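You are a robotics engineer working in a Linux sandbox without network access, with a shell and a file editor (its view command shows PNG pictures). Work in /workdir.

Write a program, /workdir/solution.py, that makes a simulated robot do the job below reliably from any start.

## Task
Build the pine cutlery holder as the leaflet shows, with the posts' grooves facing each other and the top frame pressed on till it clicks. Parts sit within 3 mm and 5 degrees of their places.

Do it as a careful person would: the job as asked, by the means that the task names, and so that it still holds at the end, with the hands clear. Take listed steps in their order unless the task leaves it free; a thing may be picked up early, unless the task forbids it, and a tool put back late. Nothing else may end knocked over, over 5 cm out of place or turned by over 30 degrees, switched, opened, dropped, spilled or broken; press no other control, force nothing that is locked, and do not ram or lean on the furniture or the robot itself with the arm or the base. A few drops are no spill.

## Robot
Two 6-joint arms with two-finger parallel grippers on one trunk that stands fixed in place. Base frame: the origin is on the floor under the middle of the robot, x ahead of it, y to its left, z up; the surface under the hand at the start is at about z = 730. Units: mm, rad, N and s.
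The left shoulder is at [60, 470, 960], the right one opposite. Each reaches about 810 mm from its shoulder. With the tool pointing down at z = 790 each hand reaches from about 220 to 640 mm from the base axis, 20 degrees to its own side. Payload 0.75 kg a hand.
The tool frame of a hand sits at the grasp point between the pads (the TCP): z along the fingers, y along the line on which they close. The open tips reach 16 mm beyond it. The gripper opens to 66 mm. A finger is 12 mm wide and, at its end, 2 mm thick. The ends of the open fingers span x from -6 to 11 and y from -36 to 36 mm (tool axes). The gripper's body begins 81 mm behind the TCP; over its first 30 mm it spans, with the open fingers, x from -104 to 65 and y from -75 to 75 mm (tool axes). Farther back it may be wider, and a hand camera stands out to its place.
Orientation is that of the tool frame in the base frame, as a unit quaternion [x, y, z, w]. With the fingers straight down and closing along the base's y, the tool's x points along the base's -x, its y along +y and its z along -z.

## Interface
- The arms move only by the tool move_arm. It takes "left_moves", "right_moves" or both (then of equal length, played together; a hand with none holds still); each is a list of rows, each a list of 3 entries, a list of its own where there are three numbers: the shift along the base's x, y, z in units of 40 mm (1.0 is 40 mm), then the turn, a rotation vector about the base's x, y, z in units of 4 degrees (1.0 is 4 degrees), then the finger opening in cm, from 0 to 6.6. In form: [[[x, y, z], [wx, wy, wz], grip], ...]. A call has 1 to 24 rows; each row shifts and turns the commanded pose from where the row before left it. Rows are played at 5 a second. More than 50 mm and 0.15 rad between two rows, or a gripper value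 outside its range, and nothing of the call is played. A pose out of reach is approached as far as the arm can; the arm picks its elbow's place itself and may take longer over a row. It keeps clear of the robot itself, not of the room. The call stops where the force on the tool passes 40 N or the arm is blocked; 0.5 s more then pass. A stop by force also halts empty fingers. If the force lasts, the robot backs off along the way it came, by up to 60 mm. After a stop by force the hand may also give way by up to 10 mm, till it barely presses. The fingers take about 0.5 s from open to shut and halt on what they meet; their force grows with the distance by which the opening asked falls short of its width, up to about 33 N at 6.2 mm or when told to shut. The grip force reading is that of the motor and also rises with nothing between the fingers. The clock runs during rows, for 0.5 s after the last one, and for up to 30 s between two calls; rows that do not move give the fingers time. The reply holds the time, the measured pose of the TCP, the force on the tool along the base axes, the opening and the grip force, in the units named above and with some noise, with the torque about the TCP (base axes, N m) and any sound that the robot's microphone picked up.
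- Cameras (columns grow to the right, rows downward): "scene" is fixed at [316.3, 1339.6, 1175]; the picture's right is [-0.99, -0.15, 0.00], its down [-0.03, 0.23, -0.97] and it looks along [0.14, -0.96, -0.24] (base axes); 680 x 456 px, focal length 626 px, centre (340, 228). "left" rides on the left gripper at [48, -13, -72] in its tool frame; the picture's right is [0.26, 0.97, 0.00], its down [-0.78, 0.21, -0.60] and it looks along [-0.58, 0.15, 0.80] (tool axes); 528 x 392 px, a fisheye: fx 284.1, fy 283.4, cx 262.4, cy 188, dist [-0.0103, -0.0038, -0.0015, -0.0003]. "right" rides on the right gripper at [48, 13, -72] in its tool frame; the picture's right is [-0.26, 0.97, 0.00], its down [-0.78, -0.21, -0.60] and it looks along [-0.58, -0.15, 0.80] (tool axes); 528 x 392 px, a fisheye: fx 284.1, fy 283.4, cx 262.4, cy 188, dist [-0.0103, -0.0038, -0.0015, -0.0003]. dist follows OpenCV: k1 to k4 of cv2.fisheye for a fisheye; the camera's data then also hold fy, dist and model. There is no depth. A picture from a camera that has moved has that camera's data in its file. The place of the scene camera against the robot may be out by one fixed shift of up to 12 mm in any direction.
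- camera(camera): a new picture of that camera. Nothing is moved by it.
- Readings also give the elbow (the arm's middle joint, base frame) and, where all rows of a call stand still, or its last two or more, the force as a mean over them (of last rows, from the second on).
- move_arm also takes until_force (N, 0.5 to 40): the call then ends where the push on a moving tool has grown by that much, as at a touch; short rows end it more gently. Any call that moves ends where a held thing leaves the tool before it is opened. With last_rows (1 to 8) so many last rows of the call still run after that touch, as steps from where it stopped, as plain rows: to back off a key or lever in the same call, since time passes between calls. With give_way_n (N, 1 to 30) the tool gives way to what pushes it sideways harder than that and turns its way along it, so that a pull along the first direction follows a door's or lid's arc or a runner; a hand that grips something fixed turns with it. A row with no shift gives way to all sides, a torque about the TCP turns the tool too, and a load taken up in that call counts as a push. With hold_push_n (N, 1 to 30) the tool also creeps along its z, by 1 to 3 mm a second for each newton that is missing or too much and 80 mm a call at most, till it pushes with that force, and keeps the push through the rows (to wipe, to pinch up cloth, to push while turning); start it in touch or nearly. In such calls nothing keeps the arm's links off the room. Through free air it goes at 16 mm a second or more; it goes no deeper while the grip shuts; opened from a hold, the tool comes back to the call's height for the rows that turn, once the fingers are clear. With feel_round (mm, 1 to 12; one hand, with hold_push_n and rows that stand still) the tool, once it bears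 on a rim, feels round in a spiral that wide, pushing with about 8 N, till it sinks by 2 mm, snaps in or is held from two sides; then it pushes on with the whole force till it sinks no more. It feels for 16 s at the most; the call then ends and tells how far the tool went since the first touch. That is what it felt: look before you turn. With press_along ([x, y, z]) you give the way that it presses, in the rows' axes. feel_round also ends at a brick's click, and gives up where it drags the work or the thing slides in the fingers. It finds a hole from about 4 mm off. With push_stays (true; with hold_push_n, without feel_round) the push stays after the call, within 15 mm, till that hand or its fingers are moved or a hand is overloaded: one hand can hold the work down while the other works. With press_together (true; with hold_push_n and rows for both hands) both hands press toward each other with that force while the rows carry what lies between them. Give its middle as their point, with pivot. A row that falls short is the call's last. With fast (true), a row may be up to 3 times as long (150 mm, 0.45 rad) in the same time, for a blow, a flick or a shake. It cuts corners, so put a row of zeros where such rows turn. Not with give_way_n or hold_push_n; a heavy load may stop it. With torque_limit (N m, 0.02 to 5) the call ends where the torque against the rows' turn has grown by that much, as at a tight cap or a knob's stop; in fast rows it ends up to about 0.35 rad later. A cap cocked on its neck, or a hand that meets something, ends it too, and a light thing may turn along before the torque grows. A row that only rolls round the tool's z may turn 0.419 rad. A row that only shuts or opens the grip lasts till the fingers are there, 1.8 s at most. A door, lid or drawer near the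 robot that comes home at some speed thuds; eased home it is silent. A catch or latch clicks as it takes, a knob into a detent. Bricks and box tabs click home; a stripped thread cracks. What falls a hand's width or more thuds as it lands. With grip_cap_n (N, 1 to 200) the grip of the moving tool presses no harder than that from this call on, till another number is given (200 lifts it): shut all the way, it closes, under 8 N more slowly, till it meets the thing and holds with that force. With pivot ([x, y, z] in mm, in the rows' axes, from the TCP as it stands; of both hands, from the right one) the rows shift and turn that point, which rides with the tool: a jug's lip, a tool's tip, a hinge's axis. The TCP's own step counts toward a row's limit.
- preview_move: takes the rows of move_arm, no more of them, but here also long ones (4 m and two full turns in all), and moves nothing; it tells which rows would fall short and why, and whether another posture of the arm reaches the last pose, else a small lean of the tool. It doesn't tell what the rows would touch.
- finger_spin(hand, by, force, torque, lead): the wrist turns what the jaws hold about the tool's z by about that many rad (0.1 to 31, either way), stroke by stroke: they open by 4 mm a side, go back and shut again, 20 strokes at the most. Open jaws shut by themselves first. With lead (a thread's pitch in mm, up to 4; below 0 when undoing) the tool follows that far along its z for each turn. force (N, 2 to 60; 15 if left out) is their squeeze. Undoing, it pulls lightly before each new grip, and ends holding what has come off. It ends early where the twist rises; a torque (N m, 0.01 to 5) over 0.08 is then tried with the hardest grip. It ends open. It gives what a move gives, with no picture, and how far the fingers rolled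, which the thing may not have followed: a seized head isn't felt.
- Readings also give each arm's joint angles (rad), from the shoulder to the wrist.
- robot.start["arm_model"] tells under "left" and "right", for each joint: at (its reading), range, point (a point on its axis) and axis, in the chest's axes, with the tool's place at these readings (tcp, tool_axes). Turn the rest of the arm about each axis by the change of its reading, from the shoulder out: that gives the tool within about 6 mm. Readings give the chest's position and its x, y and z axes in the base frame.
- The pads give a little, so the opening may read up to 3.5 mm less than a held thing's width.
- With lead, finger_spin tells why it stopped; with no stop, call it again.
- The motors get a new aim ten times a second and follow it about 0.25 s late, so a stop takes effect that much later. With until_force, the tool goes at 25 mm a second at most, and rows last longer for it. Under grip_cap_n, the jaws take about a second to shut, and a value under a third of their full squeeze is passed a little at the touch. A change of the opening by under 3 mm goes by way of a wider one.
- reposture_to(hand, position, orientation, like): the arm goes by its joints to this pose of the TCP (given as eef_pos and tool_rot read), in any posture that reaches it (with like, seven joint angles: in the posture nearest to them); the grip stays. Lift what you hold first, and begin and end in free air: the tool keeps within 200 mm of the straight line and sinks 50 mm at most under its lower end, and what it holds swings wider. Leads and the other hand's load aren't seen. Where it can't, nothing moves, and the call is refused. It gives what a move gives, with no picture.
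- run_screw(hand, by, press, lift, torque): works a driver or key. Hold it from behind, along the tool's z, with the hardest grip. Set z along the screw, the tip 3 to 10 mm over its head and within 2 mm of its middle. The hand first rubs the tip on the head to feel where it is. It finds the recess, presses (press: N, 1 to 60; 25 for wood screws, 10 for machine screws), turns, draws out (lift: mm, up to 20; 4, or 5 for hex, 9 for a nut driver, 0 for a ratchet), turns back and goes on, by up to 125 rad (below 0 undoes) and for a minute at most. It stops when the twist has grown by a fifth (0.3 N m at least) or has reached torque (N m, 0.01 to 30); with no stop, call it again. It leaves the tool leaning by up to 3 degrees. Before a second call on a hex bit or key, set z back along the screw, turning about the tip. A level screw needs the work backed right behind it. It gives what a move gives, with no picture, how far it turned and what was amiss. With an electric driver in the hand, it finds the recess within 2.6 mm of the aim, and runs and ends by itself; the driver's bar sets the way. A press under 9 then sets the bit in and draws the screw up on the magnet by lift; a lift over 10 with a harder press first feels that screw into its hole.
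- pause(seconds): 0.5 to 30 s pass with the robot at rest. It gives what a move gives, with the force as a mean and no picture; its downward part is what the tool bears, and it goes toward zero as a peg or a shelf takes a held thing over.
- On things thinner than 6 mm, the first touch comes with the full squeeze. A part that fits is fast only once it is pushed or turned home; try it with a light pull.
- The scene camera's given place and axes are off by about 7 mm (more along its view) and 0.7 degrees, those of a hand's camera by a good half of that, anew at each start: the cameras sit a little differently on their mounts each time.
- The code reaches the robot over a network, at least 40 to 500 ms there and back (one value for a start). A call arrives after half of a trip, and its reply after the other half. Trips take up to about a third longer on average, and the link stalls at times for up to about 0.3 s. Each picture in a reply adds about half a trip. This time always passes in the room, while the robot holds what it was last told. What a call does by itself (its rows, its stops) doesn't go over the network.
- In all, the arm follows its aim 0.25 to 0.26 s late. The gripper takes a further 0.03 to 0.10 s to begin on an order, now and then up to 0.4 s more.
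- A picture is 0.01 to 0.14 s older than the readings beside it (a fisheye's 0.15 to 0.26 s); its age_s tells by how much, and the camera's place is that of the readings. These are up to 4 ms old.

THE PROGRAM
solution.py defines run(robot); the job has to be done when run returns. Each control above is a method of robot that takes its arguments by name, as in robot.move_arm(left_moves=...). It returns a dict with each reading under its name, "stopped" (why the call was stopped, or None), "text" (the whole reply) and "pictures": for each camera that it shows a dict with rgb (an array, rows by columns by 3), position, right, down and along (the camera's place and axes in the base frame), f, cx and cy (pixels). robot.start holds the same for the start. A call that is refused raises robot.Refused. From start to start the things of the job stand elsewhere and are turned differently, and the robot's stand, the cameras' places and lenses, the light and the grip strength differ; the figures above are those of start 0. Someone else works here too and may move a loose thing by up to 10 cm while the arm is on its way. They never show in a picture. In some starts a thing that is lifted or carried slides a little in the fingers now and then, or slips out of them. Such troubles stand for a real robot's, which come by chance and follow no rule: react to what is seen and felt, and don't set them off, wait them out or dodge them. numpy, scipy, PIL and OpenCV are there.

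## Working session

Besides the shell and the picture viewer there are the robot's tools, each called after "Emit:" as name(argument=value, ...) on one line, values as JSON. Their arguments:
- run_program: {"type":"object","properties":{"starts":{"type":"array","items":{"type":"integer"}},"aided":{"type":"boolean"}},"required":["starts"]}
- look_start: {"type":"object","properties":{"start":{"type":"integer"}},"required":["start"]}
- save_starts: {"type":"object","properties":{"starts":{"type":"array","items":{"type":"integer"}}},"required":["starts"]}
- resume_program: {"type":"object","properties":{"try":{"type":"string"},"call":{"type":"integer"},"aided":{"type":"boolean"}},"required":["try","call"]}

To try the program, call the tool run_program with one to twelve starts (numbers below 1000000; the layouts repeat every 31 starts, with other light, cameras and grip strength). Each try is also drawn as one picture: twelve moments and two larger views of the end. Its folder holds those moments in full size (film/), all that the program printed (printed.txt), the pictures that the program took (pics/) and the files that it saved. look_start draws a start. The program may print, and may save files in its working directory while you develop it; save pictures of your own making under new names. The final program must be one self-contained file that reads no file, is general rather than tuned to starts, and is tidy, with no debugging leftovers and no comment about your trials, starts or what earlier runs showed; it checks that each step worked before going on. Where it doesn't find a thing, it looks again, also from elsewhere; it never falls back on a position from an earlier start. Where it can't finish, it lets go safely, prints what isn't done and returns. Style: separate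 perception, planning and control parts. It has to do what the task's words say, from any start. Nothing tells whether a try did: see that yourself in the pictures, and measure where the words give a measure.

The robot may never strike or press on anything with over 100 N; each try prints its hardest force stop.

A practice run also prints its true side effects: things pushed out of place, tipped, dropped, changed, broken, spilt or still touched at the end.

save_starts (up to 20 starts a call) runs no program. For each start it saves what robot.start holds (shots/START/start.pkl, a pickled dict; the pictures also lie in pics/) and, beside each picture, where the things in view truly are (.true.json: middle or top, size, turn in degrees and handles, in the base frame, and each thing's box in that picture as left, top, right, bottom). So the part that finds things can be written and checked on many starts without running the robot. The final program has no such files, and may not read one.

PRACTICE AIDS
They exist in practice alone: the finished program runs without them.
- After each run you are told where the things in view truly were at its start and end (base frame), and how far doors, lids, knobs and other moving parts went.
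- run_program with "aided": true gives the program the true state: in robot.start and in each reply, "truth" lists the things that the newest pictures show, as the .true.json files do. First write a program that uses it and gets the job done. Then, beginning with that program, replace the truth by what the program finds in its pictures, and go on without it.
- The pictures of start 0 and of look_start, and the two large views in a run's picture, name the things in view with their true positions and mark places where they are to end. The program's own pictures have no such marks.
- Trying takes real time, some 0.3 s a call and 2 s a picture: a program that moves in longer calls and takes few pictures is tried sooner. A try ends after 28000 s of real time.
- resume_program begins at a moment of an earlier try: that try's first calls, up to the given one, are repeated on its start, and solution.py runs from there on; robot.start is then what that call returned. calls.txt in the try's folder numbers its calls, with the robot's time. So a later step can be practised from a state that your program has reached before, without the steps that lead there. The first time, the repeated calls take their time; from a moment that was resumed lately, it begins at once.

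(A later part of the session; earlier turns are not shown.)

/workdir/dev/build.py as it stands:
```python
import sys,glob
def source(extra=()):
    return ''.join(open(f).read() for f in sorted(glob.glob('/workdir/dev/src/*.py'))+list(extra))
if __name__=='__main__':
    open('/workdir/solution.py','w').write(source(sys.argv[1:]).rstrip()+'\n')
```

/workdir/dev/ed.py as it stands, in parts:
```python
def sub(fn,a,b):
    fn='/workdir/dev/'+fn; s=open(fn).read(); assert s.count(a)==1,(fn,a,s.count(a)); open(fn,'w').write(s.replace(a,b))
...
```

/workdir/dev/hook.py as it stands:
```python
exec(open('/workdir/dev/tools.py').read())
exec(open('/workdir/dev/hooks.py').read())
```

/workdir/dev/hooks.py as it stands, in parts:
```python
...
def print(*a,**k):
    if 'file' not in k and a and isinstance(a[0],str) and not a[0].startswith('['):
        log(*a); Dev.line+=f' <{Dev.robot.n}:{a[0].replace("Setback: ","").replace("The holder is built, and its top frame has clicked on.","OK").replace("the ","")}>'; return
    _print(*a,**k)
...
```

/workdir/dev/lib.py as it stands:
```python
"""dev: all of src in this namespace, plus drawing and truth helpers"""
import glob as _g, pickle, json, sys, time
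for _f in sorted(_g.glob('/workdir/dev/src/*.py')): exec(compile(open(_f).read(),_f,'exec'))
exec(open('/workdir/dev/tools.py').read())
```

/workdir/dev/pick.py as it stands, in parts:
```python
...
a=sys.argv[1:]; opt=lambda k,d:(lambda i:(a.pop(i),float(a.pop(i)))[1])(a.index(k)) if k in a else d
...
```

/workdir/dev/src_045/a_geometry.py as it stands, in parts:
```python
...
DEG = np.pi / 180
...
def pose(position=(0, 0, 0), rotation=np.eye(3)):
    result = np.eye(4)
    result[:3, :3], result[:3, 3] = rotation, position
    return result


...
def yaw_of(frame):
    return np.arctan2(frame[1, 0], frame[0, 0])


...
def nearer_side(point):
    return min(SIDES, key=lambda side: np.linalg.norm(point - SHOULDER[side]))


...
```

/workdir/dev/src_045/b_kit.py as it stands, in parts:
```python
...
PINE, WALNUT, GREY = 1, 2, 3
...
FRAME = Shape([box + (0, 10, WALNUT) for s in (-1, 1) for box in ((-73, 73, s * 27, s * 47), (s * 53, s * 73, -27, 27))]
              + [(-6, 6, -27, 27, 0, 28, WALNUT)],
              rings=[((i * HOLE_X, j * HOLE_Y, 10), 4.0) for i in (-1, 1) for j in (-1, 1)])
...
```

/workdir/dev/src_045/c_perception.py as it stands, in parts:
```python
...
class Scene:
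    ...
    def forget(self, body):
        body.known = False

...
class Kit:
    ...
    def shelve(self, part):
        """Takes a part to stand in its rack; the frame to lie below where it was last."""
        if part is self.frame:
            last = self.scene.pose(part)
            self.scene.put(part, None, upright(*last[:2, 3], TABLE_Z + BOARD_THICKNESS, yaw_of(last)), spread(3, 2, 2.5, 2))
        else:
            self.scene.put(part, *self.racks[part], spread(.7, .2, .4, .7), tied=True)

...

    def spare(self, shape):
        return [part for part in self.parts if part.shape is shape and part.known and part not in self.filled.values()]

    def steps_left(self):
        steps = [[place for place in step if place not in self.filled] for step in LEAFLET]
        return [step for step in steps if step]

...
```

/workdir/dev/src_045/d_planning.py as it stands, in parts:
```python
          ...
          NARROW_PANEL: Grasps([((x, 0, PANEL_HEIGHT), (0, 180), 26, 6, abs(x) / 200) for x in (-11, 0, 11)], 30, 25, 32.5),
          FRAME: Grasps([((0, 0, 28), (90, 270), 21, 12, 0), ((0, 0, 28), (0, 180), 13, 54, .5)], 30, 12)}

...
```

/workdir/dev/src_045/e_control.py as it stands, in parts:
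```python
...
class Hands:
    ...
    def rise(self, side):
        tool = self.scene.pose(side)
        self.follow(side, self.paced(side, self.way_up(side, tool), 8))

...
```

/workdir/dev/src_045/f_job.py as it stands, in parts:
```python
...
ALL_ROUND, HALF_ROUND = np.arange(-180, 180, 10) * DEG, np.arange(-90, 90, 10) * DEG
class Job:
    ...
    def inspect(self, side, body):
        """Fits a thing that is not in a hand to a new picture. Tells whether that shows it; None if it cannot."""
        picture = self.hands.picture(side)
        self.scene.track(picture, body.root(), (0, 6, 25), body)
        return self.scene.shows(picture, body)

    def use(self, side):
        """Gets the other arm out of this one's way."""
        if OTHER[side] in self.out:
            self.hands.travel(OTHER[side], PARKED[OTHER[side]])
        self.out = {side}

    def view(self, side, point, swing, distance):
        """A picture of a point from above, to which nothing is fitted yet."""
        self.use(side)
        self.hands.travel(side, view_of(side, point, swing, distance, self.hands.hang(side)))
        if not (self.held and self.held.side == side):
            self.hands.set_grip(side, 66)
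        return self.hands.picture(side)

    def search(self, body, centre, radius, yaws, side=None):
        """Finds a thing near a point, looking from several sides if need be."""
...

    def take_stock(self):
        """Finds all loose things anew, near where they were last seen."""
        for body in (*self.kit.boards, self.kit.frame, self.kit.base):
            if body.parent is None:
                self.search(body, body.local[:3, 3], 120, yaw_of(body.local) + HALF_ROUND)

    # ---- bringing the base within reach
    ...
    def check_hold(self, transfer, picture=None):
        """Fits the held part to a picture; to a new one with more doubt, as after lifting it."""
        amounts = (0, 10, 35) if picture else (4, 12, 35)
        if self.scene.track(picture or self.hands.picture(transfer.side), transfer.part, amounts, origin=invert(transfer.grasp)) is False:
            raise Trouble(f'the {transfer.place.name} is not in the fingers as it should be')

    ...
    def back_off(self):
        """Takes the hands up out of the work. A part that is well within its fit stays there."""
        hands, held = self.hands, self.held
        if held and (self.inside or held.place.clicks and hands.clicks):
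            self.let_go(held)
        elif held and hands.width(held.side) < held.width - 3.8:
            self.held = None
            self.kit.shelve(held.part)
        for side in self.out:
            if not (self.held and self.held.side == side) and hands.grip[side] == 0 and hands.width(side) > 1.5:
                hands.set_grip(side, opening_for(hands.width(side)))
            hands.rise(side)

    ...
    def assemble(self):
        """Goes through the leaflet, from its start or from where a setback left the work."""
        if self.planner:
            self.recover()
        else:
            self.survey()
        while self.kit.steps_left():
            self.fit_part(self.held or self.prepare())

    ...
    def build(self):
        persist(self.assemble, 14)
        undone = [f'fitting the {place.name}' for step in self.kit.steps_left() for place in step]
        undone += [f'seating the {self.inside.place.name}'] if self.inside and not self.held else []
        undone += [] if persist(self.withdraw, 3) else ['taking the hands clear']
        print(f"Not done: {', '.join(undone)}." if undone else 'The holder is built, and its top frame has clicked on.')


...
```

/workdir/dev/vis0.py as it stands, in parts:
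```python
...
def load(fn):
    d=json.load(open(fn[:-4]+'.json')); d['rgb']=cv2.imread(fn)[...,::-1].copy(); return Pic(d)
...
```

View /workdir/view/a.png

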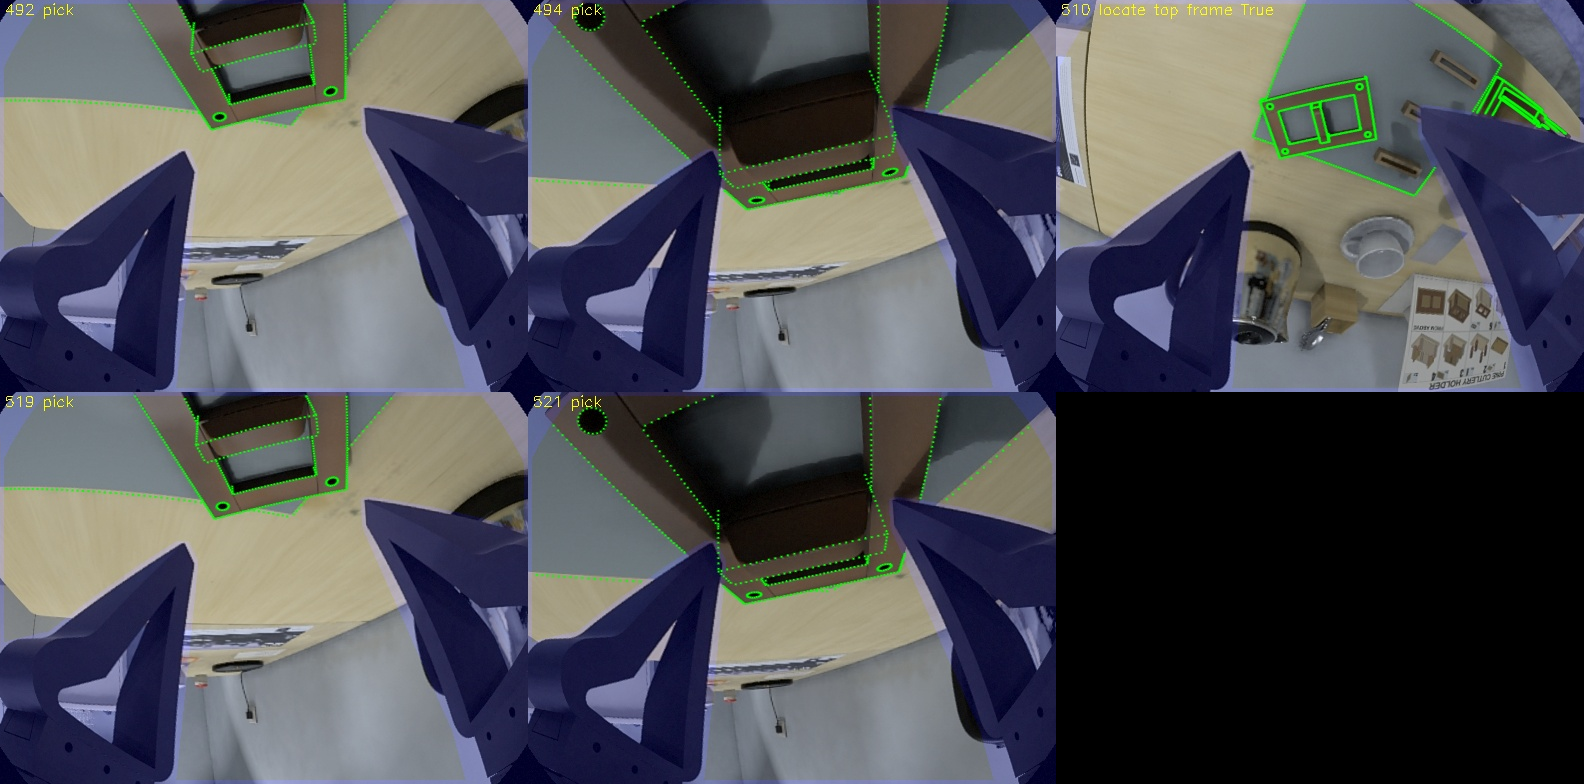

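```bash
cd /workdir; python - <<'E'
import cv2,numpy as np
ims=[]
for n,(x0,y0) in (('492_right',(150,0)),('494_right',(150,40)),('521_left',(150,40))):
    import glob
    f=glob.glob(f'runs/045_start296/pics/{n[:3]}_*.png')+glob.glob(f'runs/045_start296/pics/{int(n[:3])-1}_*.png')
    print(f)
    im=cv2.imread(f[0])[y0:y0+180,x0:x0+240]
    im=(255*(im/255.)**.55).astype(np.uint8)
    ims.append(cv2.resize(im,None,fx=2.4,fy=2.4,interpolation=cv2.INTER_CUBIC))
cv2.imwrite('view/a.png',np.hstack(ims))
E
python - <<'E'
import json,glob
for f in sorted(glob.glob('/workdir/shots/*/*.true.json')+glob.glob('/workdir/shots/*/pics/*.true.json'))[:3]:
    d=json.load(open(f))
    for t in (d if isinstance(d,list) else d.get('things',d)):
        if 'frame' in str(t): print(t)
E
```

```text
['runs/045_start296/pics/492_right.png']
['runs/045_start296/pics/494_right.png']
['runs/045_start296/pics/521_left.png']
{'name': 'top frame', 'centre': [369.0, -272.0, 752.0], 'size': [146.0, 94.0, 28.0], 'yaw': -107.0, 'tilt': 0, 'foot_top_z': [738.0, 766.0], 'box': [-36, 39, -22, 67]}
{'name': 'top frame', 'centre': [369.0, -272.0, 752.0], 'size': [146.0, 94.0, 28.0], 'yaw': -107.0, 'tilt': 0, 'foot_top_z': [738.0, 766.0], 'box': [91, 91, 188, 161]}
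{'name': 'top frame', 'centre': [369.0, -272.0, 752.0], 'size': [146.0, 94.0, 28.0], 'yaw': -107.0, 'tilt': 0, 'foot_top_z': [738.0, 766.0], 'box': [388, 231, 440, 252]}
```

View /workdir/view/a.png

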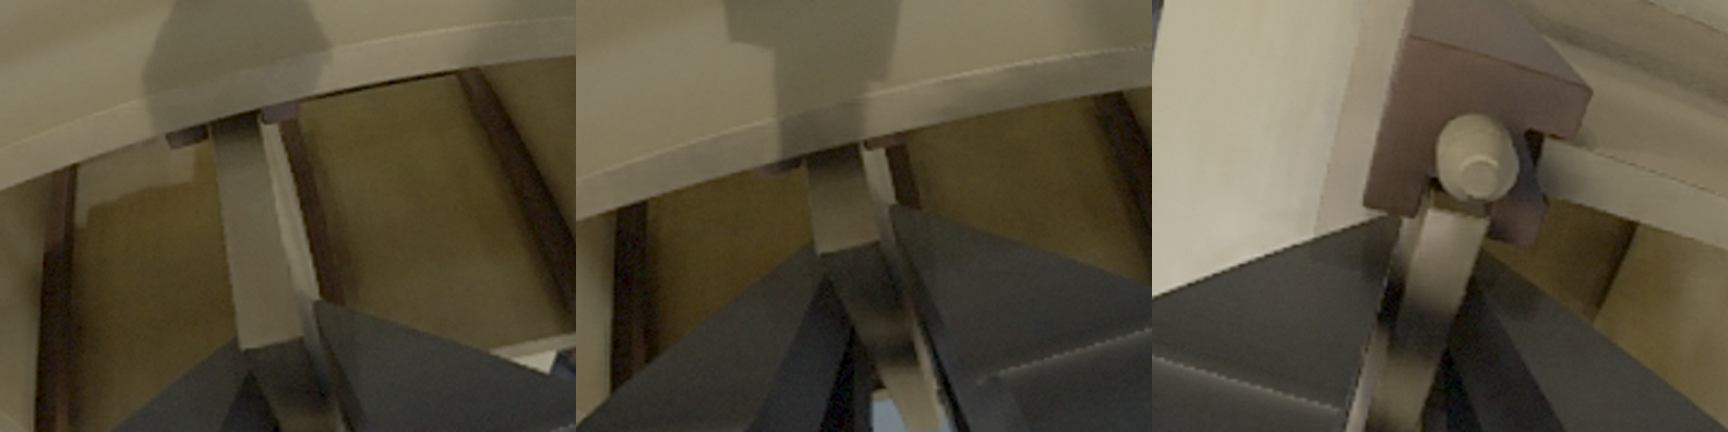

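```bash
cd /workdir; cat dev/pick.py; grep -n "def " dev/tools.py; sed -n 1,3p runs/045_start296/calls.txt; ls runs/045_start296/pics | wc -l; ls runs/045_start296/pics | tail -3
```

```text
"""python dev/pick.py run n1 n2 ... [-c cols] [-s scale] [-r]: overlays (or raw pictures with -r) of these calls -> view/a.png"""
import sys,re,glob,cv2,numpy as np,pickle
sys.path.insert(0,'/workdir/dev')
from lib import *
a=sys.argv[1:]; opt=lambda k,d:(lambda i:(a.pop(i),float(a.pop(i)))[1])(a.index(k)) if k in a else d
cols=int(opt('-c',3)); sc=opt('-s',1.25); raw='-r' in a and not a.remove('-r')
ims=[]
for x in a:
    if '_' in x:
        run=glob.glob('/workdir/runs/'+x.replace('_','_start'))[0]; P=pictures_of(run.split('/')[-1]); ns=[p[0]+0 for p in P]
        try: idx=pickle.load(open(run+'/ovidx.pkl','rb'))
        except Exception: idx=None
        continue
    n=int(x); k=min(range(len(P)),key=lambda k:abs(ns[k]+1-n))
    if raw: im=(255*(P[k][2]['rgb']/255.)**.6).astype(np.uint8); cv2.putText(im,str(n),(4,14),0,.5,(255,255,0),1)
    else:
        if idx: k=max(i for i,m in enumerate(idx) if m==n)
        s=cv2.imread(f'{run}/ov{k//12:02d}.jpg')[...,::-1]; r,c=divmod(k%12,4); im=s[r*392:r*392+392,c*528:c*528+528].copy()
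    ims.append(im)
sheet(ims,min(cols,len(ims)),'/workdir/view/a.png',sc)
3:def sheet(ims,cols,fn,scale=1.0):
9:def draw(scene,pic,sc=1.5,gamma=.7,crop=None,text='',dots=True):
19:def truth(s):
24:def shot(s): return pickle.load(open(f'/workdir/shots/{s}/start.pkl','rb'))
25:def tpose(t):
29:def six(T): return np.r_[T[:3,3],turn_vector(T[:3,:3])/DEG]
30:def kit_scene(o):
39:def extra(o): return [l for l in o['text'].split('\n') if l.strip() and not l.startswith(('left_','right_','time','chest','left joints','right joints'))]
42:    def __init__(self,robot): self.r=robot; self.start=robot.start; self.Refused=robot.Refused; self.log=[('start',{},robot.start)]; self.n=0
43:    def __getattr__(self,name):
45:        def g(**a):
50:    def dump(self): pickle.dump(self.log,open('log.pkl','wb'))
51:def replay(fn):
67:def which(robot):
69:def plot(series,w=700,h=450,title=''):
75:def true_kit(st):
82:def lean_of(g): return round(float(np.arctan2(-g[2,0],-g[2,2])/DEG))
83:def pictures_of(run):
1 1.8 s reposture_to
2 3.4 s reposture_to
3 7.5 s move_arm
468
646_right.png
650_right.json
650_right.png
```

```bash
cd /workdir; python dev/pick.py 045_296 492 494 521 -c 3 -s 1 -r; python - <<'E'
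import cv2,numpy as np
im=cv2.imread('/workdir/view/a.png')
c=[im[0:160,150:390],im[40:200,528+150:528+390],im[40:200,1056+150:1056+390]]
cv2.imwrite('/workdir/view/a.png',cv2.resize(np.hstack(c),None,fx=2.3,fy=2.3,interpolation=cv2.INTER_CUBIC))
E
```

```text
(no output)
```

View /workdir/view/a.png

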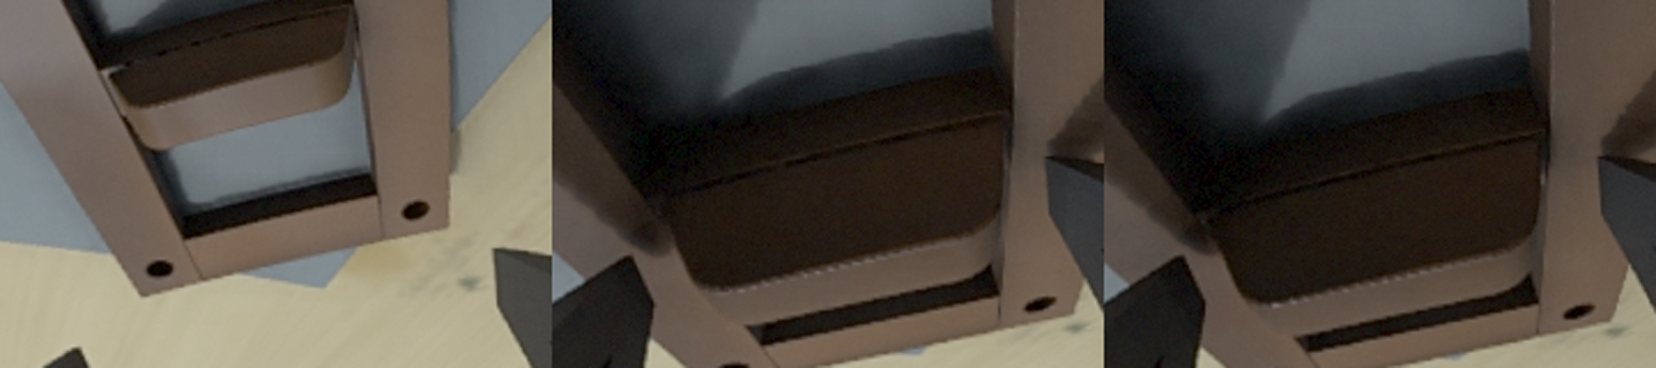

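```bash
cd /workdir/dev; cat ed.py; cat t21.py | head -50; python - <<'EOF'
from ed import *
sub(B,"+ [(-6, 6, -27, 27, 0, 28, WALNUT)],","+ [(-6, 6, -27, 27, 0, 10, WALNUT), (-6, 6, -24.5, 24.5, 10, 28, WALNUT)],")
sub(D,"[((0, 0, 28), (90, 270), 21, 12, 0), ((0, 0, 28), (0, 180), 13, 54, .5)]","[((0, 0, 28), (90, 270), 21, 12, 0)]")
sub(F,"""        self.use(side)
        if transfer.part.shape is FRAME and reaches""","""        self.use(side)
        self.hands.rise(side)
        self.check_hold(transfer)
        if transfer.part.shape is FRAME and reaches""")
sub(F,"""            self.kit.shelve(held.part)
        for side in self.out:""","""            self.kit.shelve(held.part)
            self.scene.forget(held.part)
        for side in self.out:""")
sub(F,"""    def take_stock(self):
        \"\"\"Finds all loose things anew, near where they were last seen.\"\"\"
        for body in (*self.kit.boards, self.kit.frame, self.kit.base):
            if body.parent is None:
                self.search(body, body.local[:3, 3], 120, yaw_of(body.local) + HALF_ROUND)
""","""    def find_dropped(self, part):
        \"\"\"Looks from several sides whether a part that left the fingers has fallen back into its rack.\"\"\"
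        point = self.scene.pose(part)[:3, 3]
        for swing in (0, 35, -35):
            self.view(nearer_side(point), point, swing * DEG, 280)
            self.kit.shelve(part)
            if self.inspect(nearer_side(point), part):
                return
            self.scene.forget(part)

    def take_stock(self):
        \"\"\"Finds all loose things anew, near where they were last seen.\"\"\"
        for body in (*self.kit.boards, self.kit.frame, self.kit.base):
            if body.parent is None:
                self.search(body, body.local[:3, 3], 120, yaw_of(body.local) + HALF_ROUND)
        for part in self.kit.missing():
            self.find_dropped(part)
""")
sub(F,"        while self.kit.steps_left():\n","        while self.kit.steps_left() and not self.kit.missing():\n")
sub(F,"""        undone = [f'fitting the {place.name}' for step in self.kit.steps_left() for place in step]
""","""        undone = ['finding a part that is not in its place on its board'] * bool(self.kit.missing())
        undone += [f'fitting the {place.name}' for step in self.kit.steps_left() for place in step]
""")
sub(C,"""    def spare(self, shape):
        return [part for part in self.parts if part.shape is shape and part.known and part not in self.filled.values()]
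""","""    def spare(self, shape):
        return [part for part in self.parts if part.shape is shape and part not in self.filled.values()]

    def missing(self):
        return [part for part in self.parts if not part.known]
""")
EOF
python build.py hook.py
```

```text
def sub(fn,a,b):
    fn='/workdir/dev/'+fn; s=open(fn).read(); assert s.count(a)==1,(fn,a,s.count(a)); open(fn,'w').write(s.replace(a,b))
def between(fn,a,b,new):
    fn='/workdir/dev/'+fn; s=open(fn).read(); assert s.count(a)==1,(fn,a,s.count(a)); i=s.index(a); j=s.index(b,i) if b else len(s); open(fn,'w').write(s[:i]+new+s[j:])
A,B,C,D,E,F,H='src/a_geometry.py','src/b_kit.py','src/c_perception.py','src/d_planning.py','src/e_control.py','src/f_job.py','hooks.py'
from lib import *
rng=np.random.default_rng(int(sys.argv[1]))
fb=lambda b:f'({b[0,3]:.0f},{b[1,3]:.0f},{yaw_of(b)/DEG:.0f})'
for st in (map(int,sys.argv[2:]) if sys.argv[2:] else range(31)):
    S,K=true_kit(st); P=Planner(K); t=time.time(); s=f'{st:2d} '; fails=0; worst=0
    while K.steps_left() and fails<3:
        x,_=P.try_out(K.base.local)
        for n in range(8):
            if not K.filled and (r:=P.plan_push()):
                push,side,tools=r; m=push.motion[-1]
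                K.base.local=K.base.local@upright(*(m[:2,3]*rng.normal(.9,.1)+rng.normal(0,2,2)),0,yaw_of(m)*rng.normal(1,.2)+rng.normal(0,.04)); s+=f'P{side[0]}{lean_of(tools[0])} '
            elif K.filled and (r:=P.plan_slide(1+n)):
                h,way=r; sl=upright(*h.slot[:3,3]); K.base.local=way[-1]@sl@upright(*rng.normal(0,1.5,2),0,rng.choice([-1,1])*(.12 if h.part.shape is POST else .02))@invert(sl); s+=f'[S{h.side[0]}{lean_of(h.grasp)}{h.place.name[0]}{fb(way[-1])}] '
            else: break
            x,_=P.try_out(K.base.local)
        if not x: s+='NONE '; fails+=1; continue
        s+=f'{x.place.name[0]}{x.side[0]}{lean_of(x.grasp)}'+(f'g{-np.sign(x.grasp[0,0])*(x.grasp[0,3]-10*x.grasp[0,2]+2*x.grasp[0,0]):.0f}' if x.place.name[0]=='w' else '')+(f'T{np.linalg.norm(offset(x.grasp,x.pickup)[3:])/DEG:.0f} ' if not np.allclose(x.grasp,x.pickup) else ' '); K.settle(x.place,x.slot,x.part); worst=max(worst,x.cost)
    print(s,f'worst {worst:.1f} ({time.time()-t:.0f}s)',flush=True)
```

```bash
cd /workdir/dev; (timeout 560 python t21.py 3 $(seq 0 15) > /tmp/a.txt 2>&1 &) ; timeout 560 python t21.py 3 $(seq 16 30) > /tmp/b.txt 2>&1; sleep 20; cat /tmp/a.txt /tmp/b.txt | sed 's/([-0-9,]*)\]/]/g' | cut -c1-170
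```

```text
 0 Pl10 cl5 cl10 cl0 cl0 wl0g-27 wl0g-27 er-10 [Sl0w] er5 dr-15 tr10  worst 1.1 (5s)
 1 Pr10 Pr0 Pr0 cl5 cl15 cr15 cr30 wl10g-39 [Sr0w] wl10g-39 er5 er-5 dr0 tr0  worst 2.7 (7s)
 2 cl5 [Sl5c] cl0 cl10 cr20 wl0g-27 wl5g-39 er0 er-5 dr0 tr0  worst 0.9 (4s)
 3 Pl20 cl5 cl0 cl0 cl15 wl0g-34 wl0g-27 er0 [Sr0e] er5 dr5 tr5  worst 0.7 (6s)
 4 cl0 cl0 cl0 cl0 wl0g-27 wl0g-27 er0 [Sl0e] er5 dr0 tr0  worst 0.3 (4s)
 5 Pr20 Pr10 cl10 cr35 cr15 cl30 [Sr0c] wl10g-39 wl-30g34 er5 er-5 dr-5 tr0  worst 4.4 (5s)
 6 Pr30 Pr20 cl0 [Sr0c] cl0 cl10 cr20 [Sl0c] wl5g-39 wl10g-39 er5 er-5 dr-5 tr0  worst 1.5 (7s)
 7 Pr40 Pl30 cl0 [Sl0c] cl10 cl0 cl15 wl0g-27 wl0g-27 er-5 er-15 dr5 tr5  worst 1.3 (7s)
 8 Pr0 Pl30 Pl10 Pr0 Pl10 Pl20 Pr0 Pr40 cl15 [Sl15c] cl0 cl15 [Sl25c] cl5 wl10g-39 wl10g-39 [Sl5c] er-5 er-15 dr5 tr0  worst 1.4 (12s)
 9 cl5 [Sl5c] cl0 cl-5 cl15 wl0g-27 wl0g-34 er0 er-5 dr-5 tr0  worst 0.7 (4s)
10 Pr10 cl0 cr-5 cl15 cl40 wl5g-39 [Sr0w] wl5g-39 er-5 er-5 dr-5 tr0  worst 4.9 (6s)
11 cl0 cl15 cl0 cl15 wl0g-27 wl0g-27 er5 er-15 dr5 tr10  worst 0.9 (3s)
12 cl5 cl0 cl0 cl0 wl0g-27 wl0g-27 [Sl0w] er0 er5 dr0 tr0  worst 0.4 (5s)
13 Pr20 Pr0 cl5 [Sr0c] cl0 cl15 cr25 wl5g-39 [Sr0w] wl10g-39T3 er0 er0 dr0 tr0  worst 3.2 (7s)
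14 Pl30 Pl30 cl0 cl5 cl0 cl20 wl0g-27 wl5g-39 er-10 el25 dr25 tr25  worst 1.7 (4s)
15 Pr0 cl0 cl0 [Sl0c] cl0 cl10 wl0g-27 wl0g-27 er0 er-10 dr0 tr0  worst 0.6 (4s)
16 Pr20 Pr20 Pr0 Pr-20 cl5 [Sr10c] cl0 cl10 cr20 wl5g-39 wl-30g34T6 er0 er-5 dr-5 tr0  worst 9.8 (8s)
17 Pl20 Pl20 Pl20 Pl20 Pl10 Pl10 Pl40 Pl10 cl10 [Sl10c] cl0 cl10 [Sl15c] cl0 wl0g-39 wl5g-39 [Sl0w] er-10 [Sl0e] er-15 dr-30 tr25  worst 3.7 (13s)
18 Pl10 cl0 cl0 cl0 cl10 wl0g-27 wl5g-39 er0 [Sl0e] er0 dr-5 tr0  worst 0.5 (5s)
19 Pl10 Pl10 cl0 cl0 cl20 cl20 wl0g-34 wl0g-34 [Sl0w] er25 er30 dr30 tr25  worst 3.5 (7s)
20 cl0 cl0 cl0 cl10 wl0g-27 wl0g-27 er5 el10 dr-10 tr10  worst 1.1 (4s)
21 Pr0 Pr30 cl20 [Sr10c] cl10 cl15 [Sr0c] cl10 [Sr5c] wl-30g34 [Sr0w] wl-30g34 er0 er-15 dr5 tr5  worst 4.7 (7s)
22 cl5 [Sr0c] cl5 cl0 cr10 wl0g-34 wl10g-39 er-5 er-5 dr-5 tr0  worst 1.3 (5s)
23 Pr0 Pr10 cl5 cl5 cl0 cr15 [Sl0c] wl0g-27 wl5g-39 er0 er-5 dr-5 tr0  worst 0.8 (6s)
24 Pr40 cl45 cl15 [Sl15c] cl0 cl15 wl0g-34 wl10g-39T3 [Sr0w] er0 er-20 dr10 tr5  worst 5.8 (6s)
25 Pl30 cl5 cl10 cl0 [Sr0c] cl0 wl0g-27 wl5g-39 er-5 er-20 dr0 tr0  worst 1.5 (5s)
26 Pl30 cl0 cl0 [Sl0c] cl5 cl-5 wl0g-27 [Sl0w] wl0g-27 er-5 er-10 dr-5 tr0  worst 0.7 (7s)
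27 Pr10 cl5 cr5 cl20 cr20 [Sr0c] wl5g-39 wl10g-39 er-5 er-5 dr-5 tr0  worst 1.3 (6s)
28 Pr0 cl5 cl10 cr5 cr20 [Sr0c] wl0g-39 wl10g-39 er-5 er-5 dr-5 tr-5  worst 1.2 (5s)
29 Pr10 cl10 cl0 cl15 cl0 wl0g-27 wl0g-27 er5 er-5 dr-5 tr0  worst 0.5 (4s)
30 Pr0 cl0 [Sl0c] cl0 cl5 cr20 wl0g-27 wl5g-39 er5 er-5 dr0 tr0  worst 1.1 (5s)
```

```bash
cd /workdir/dev; python build.py hook.py; cp -r src src_046
```

```text
(no output)
```

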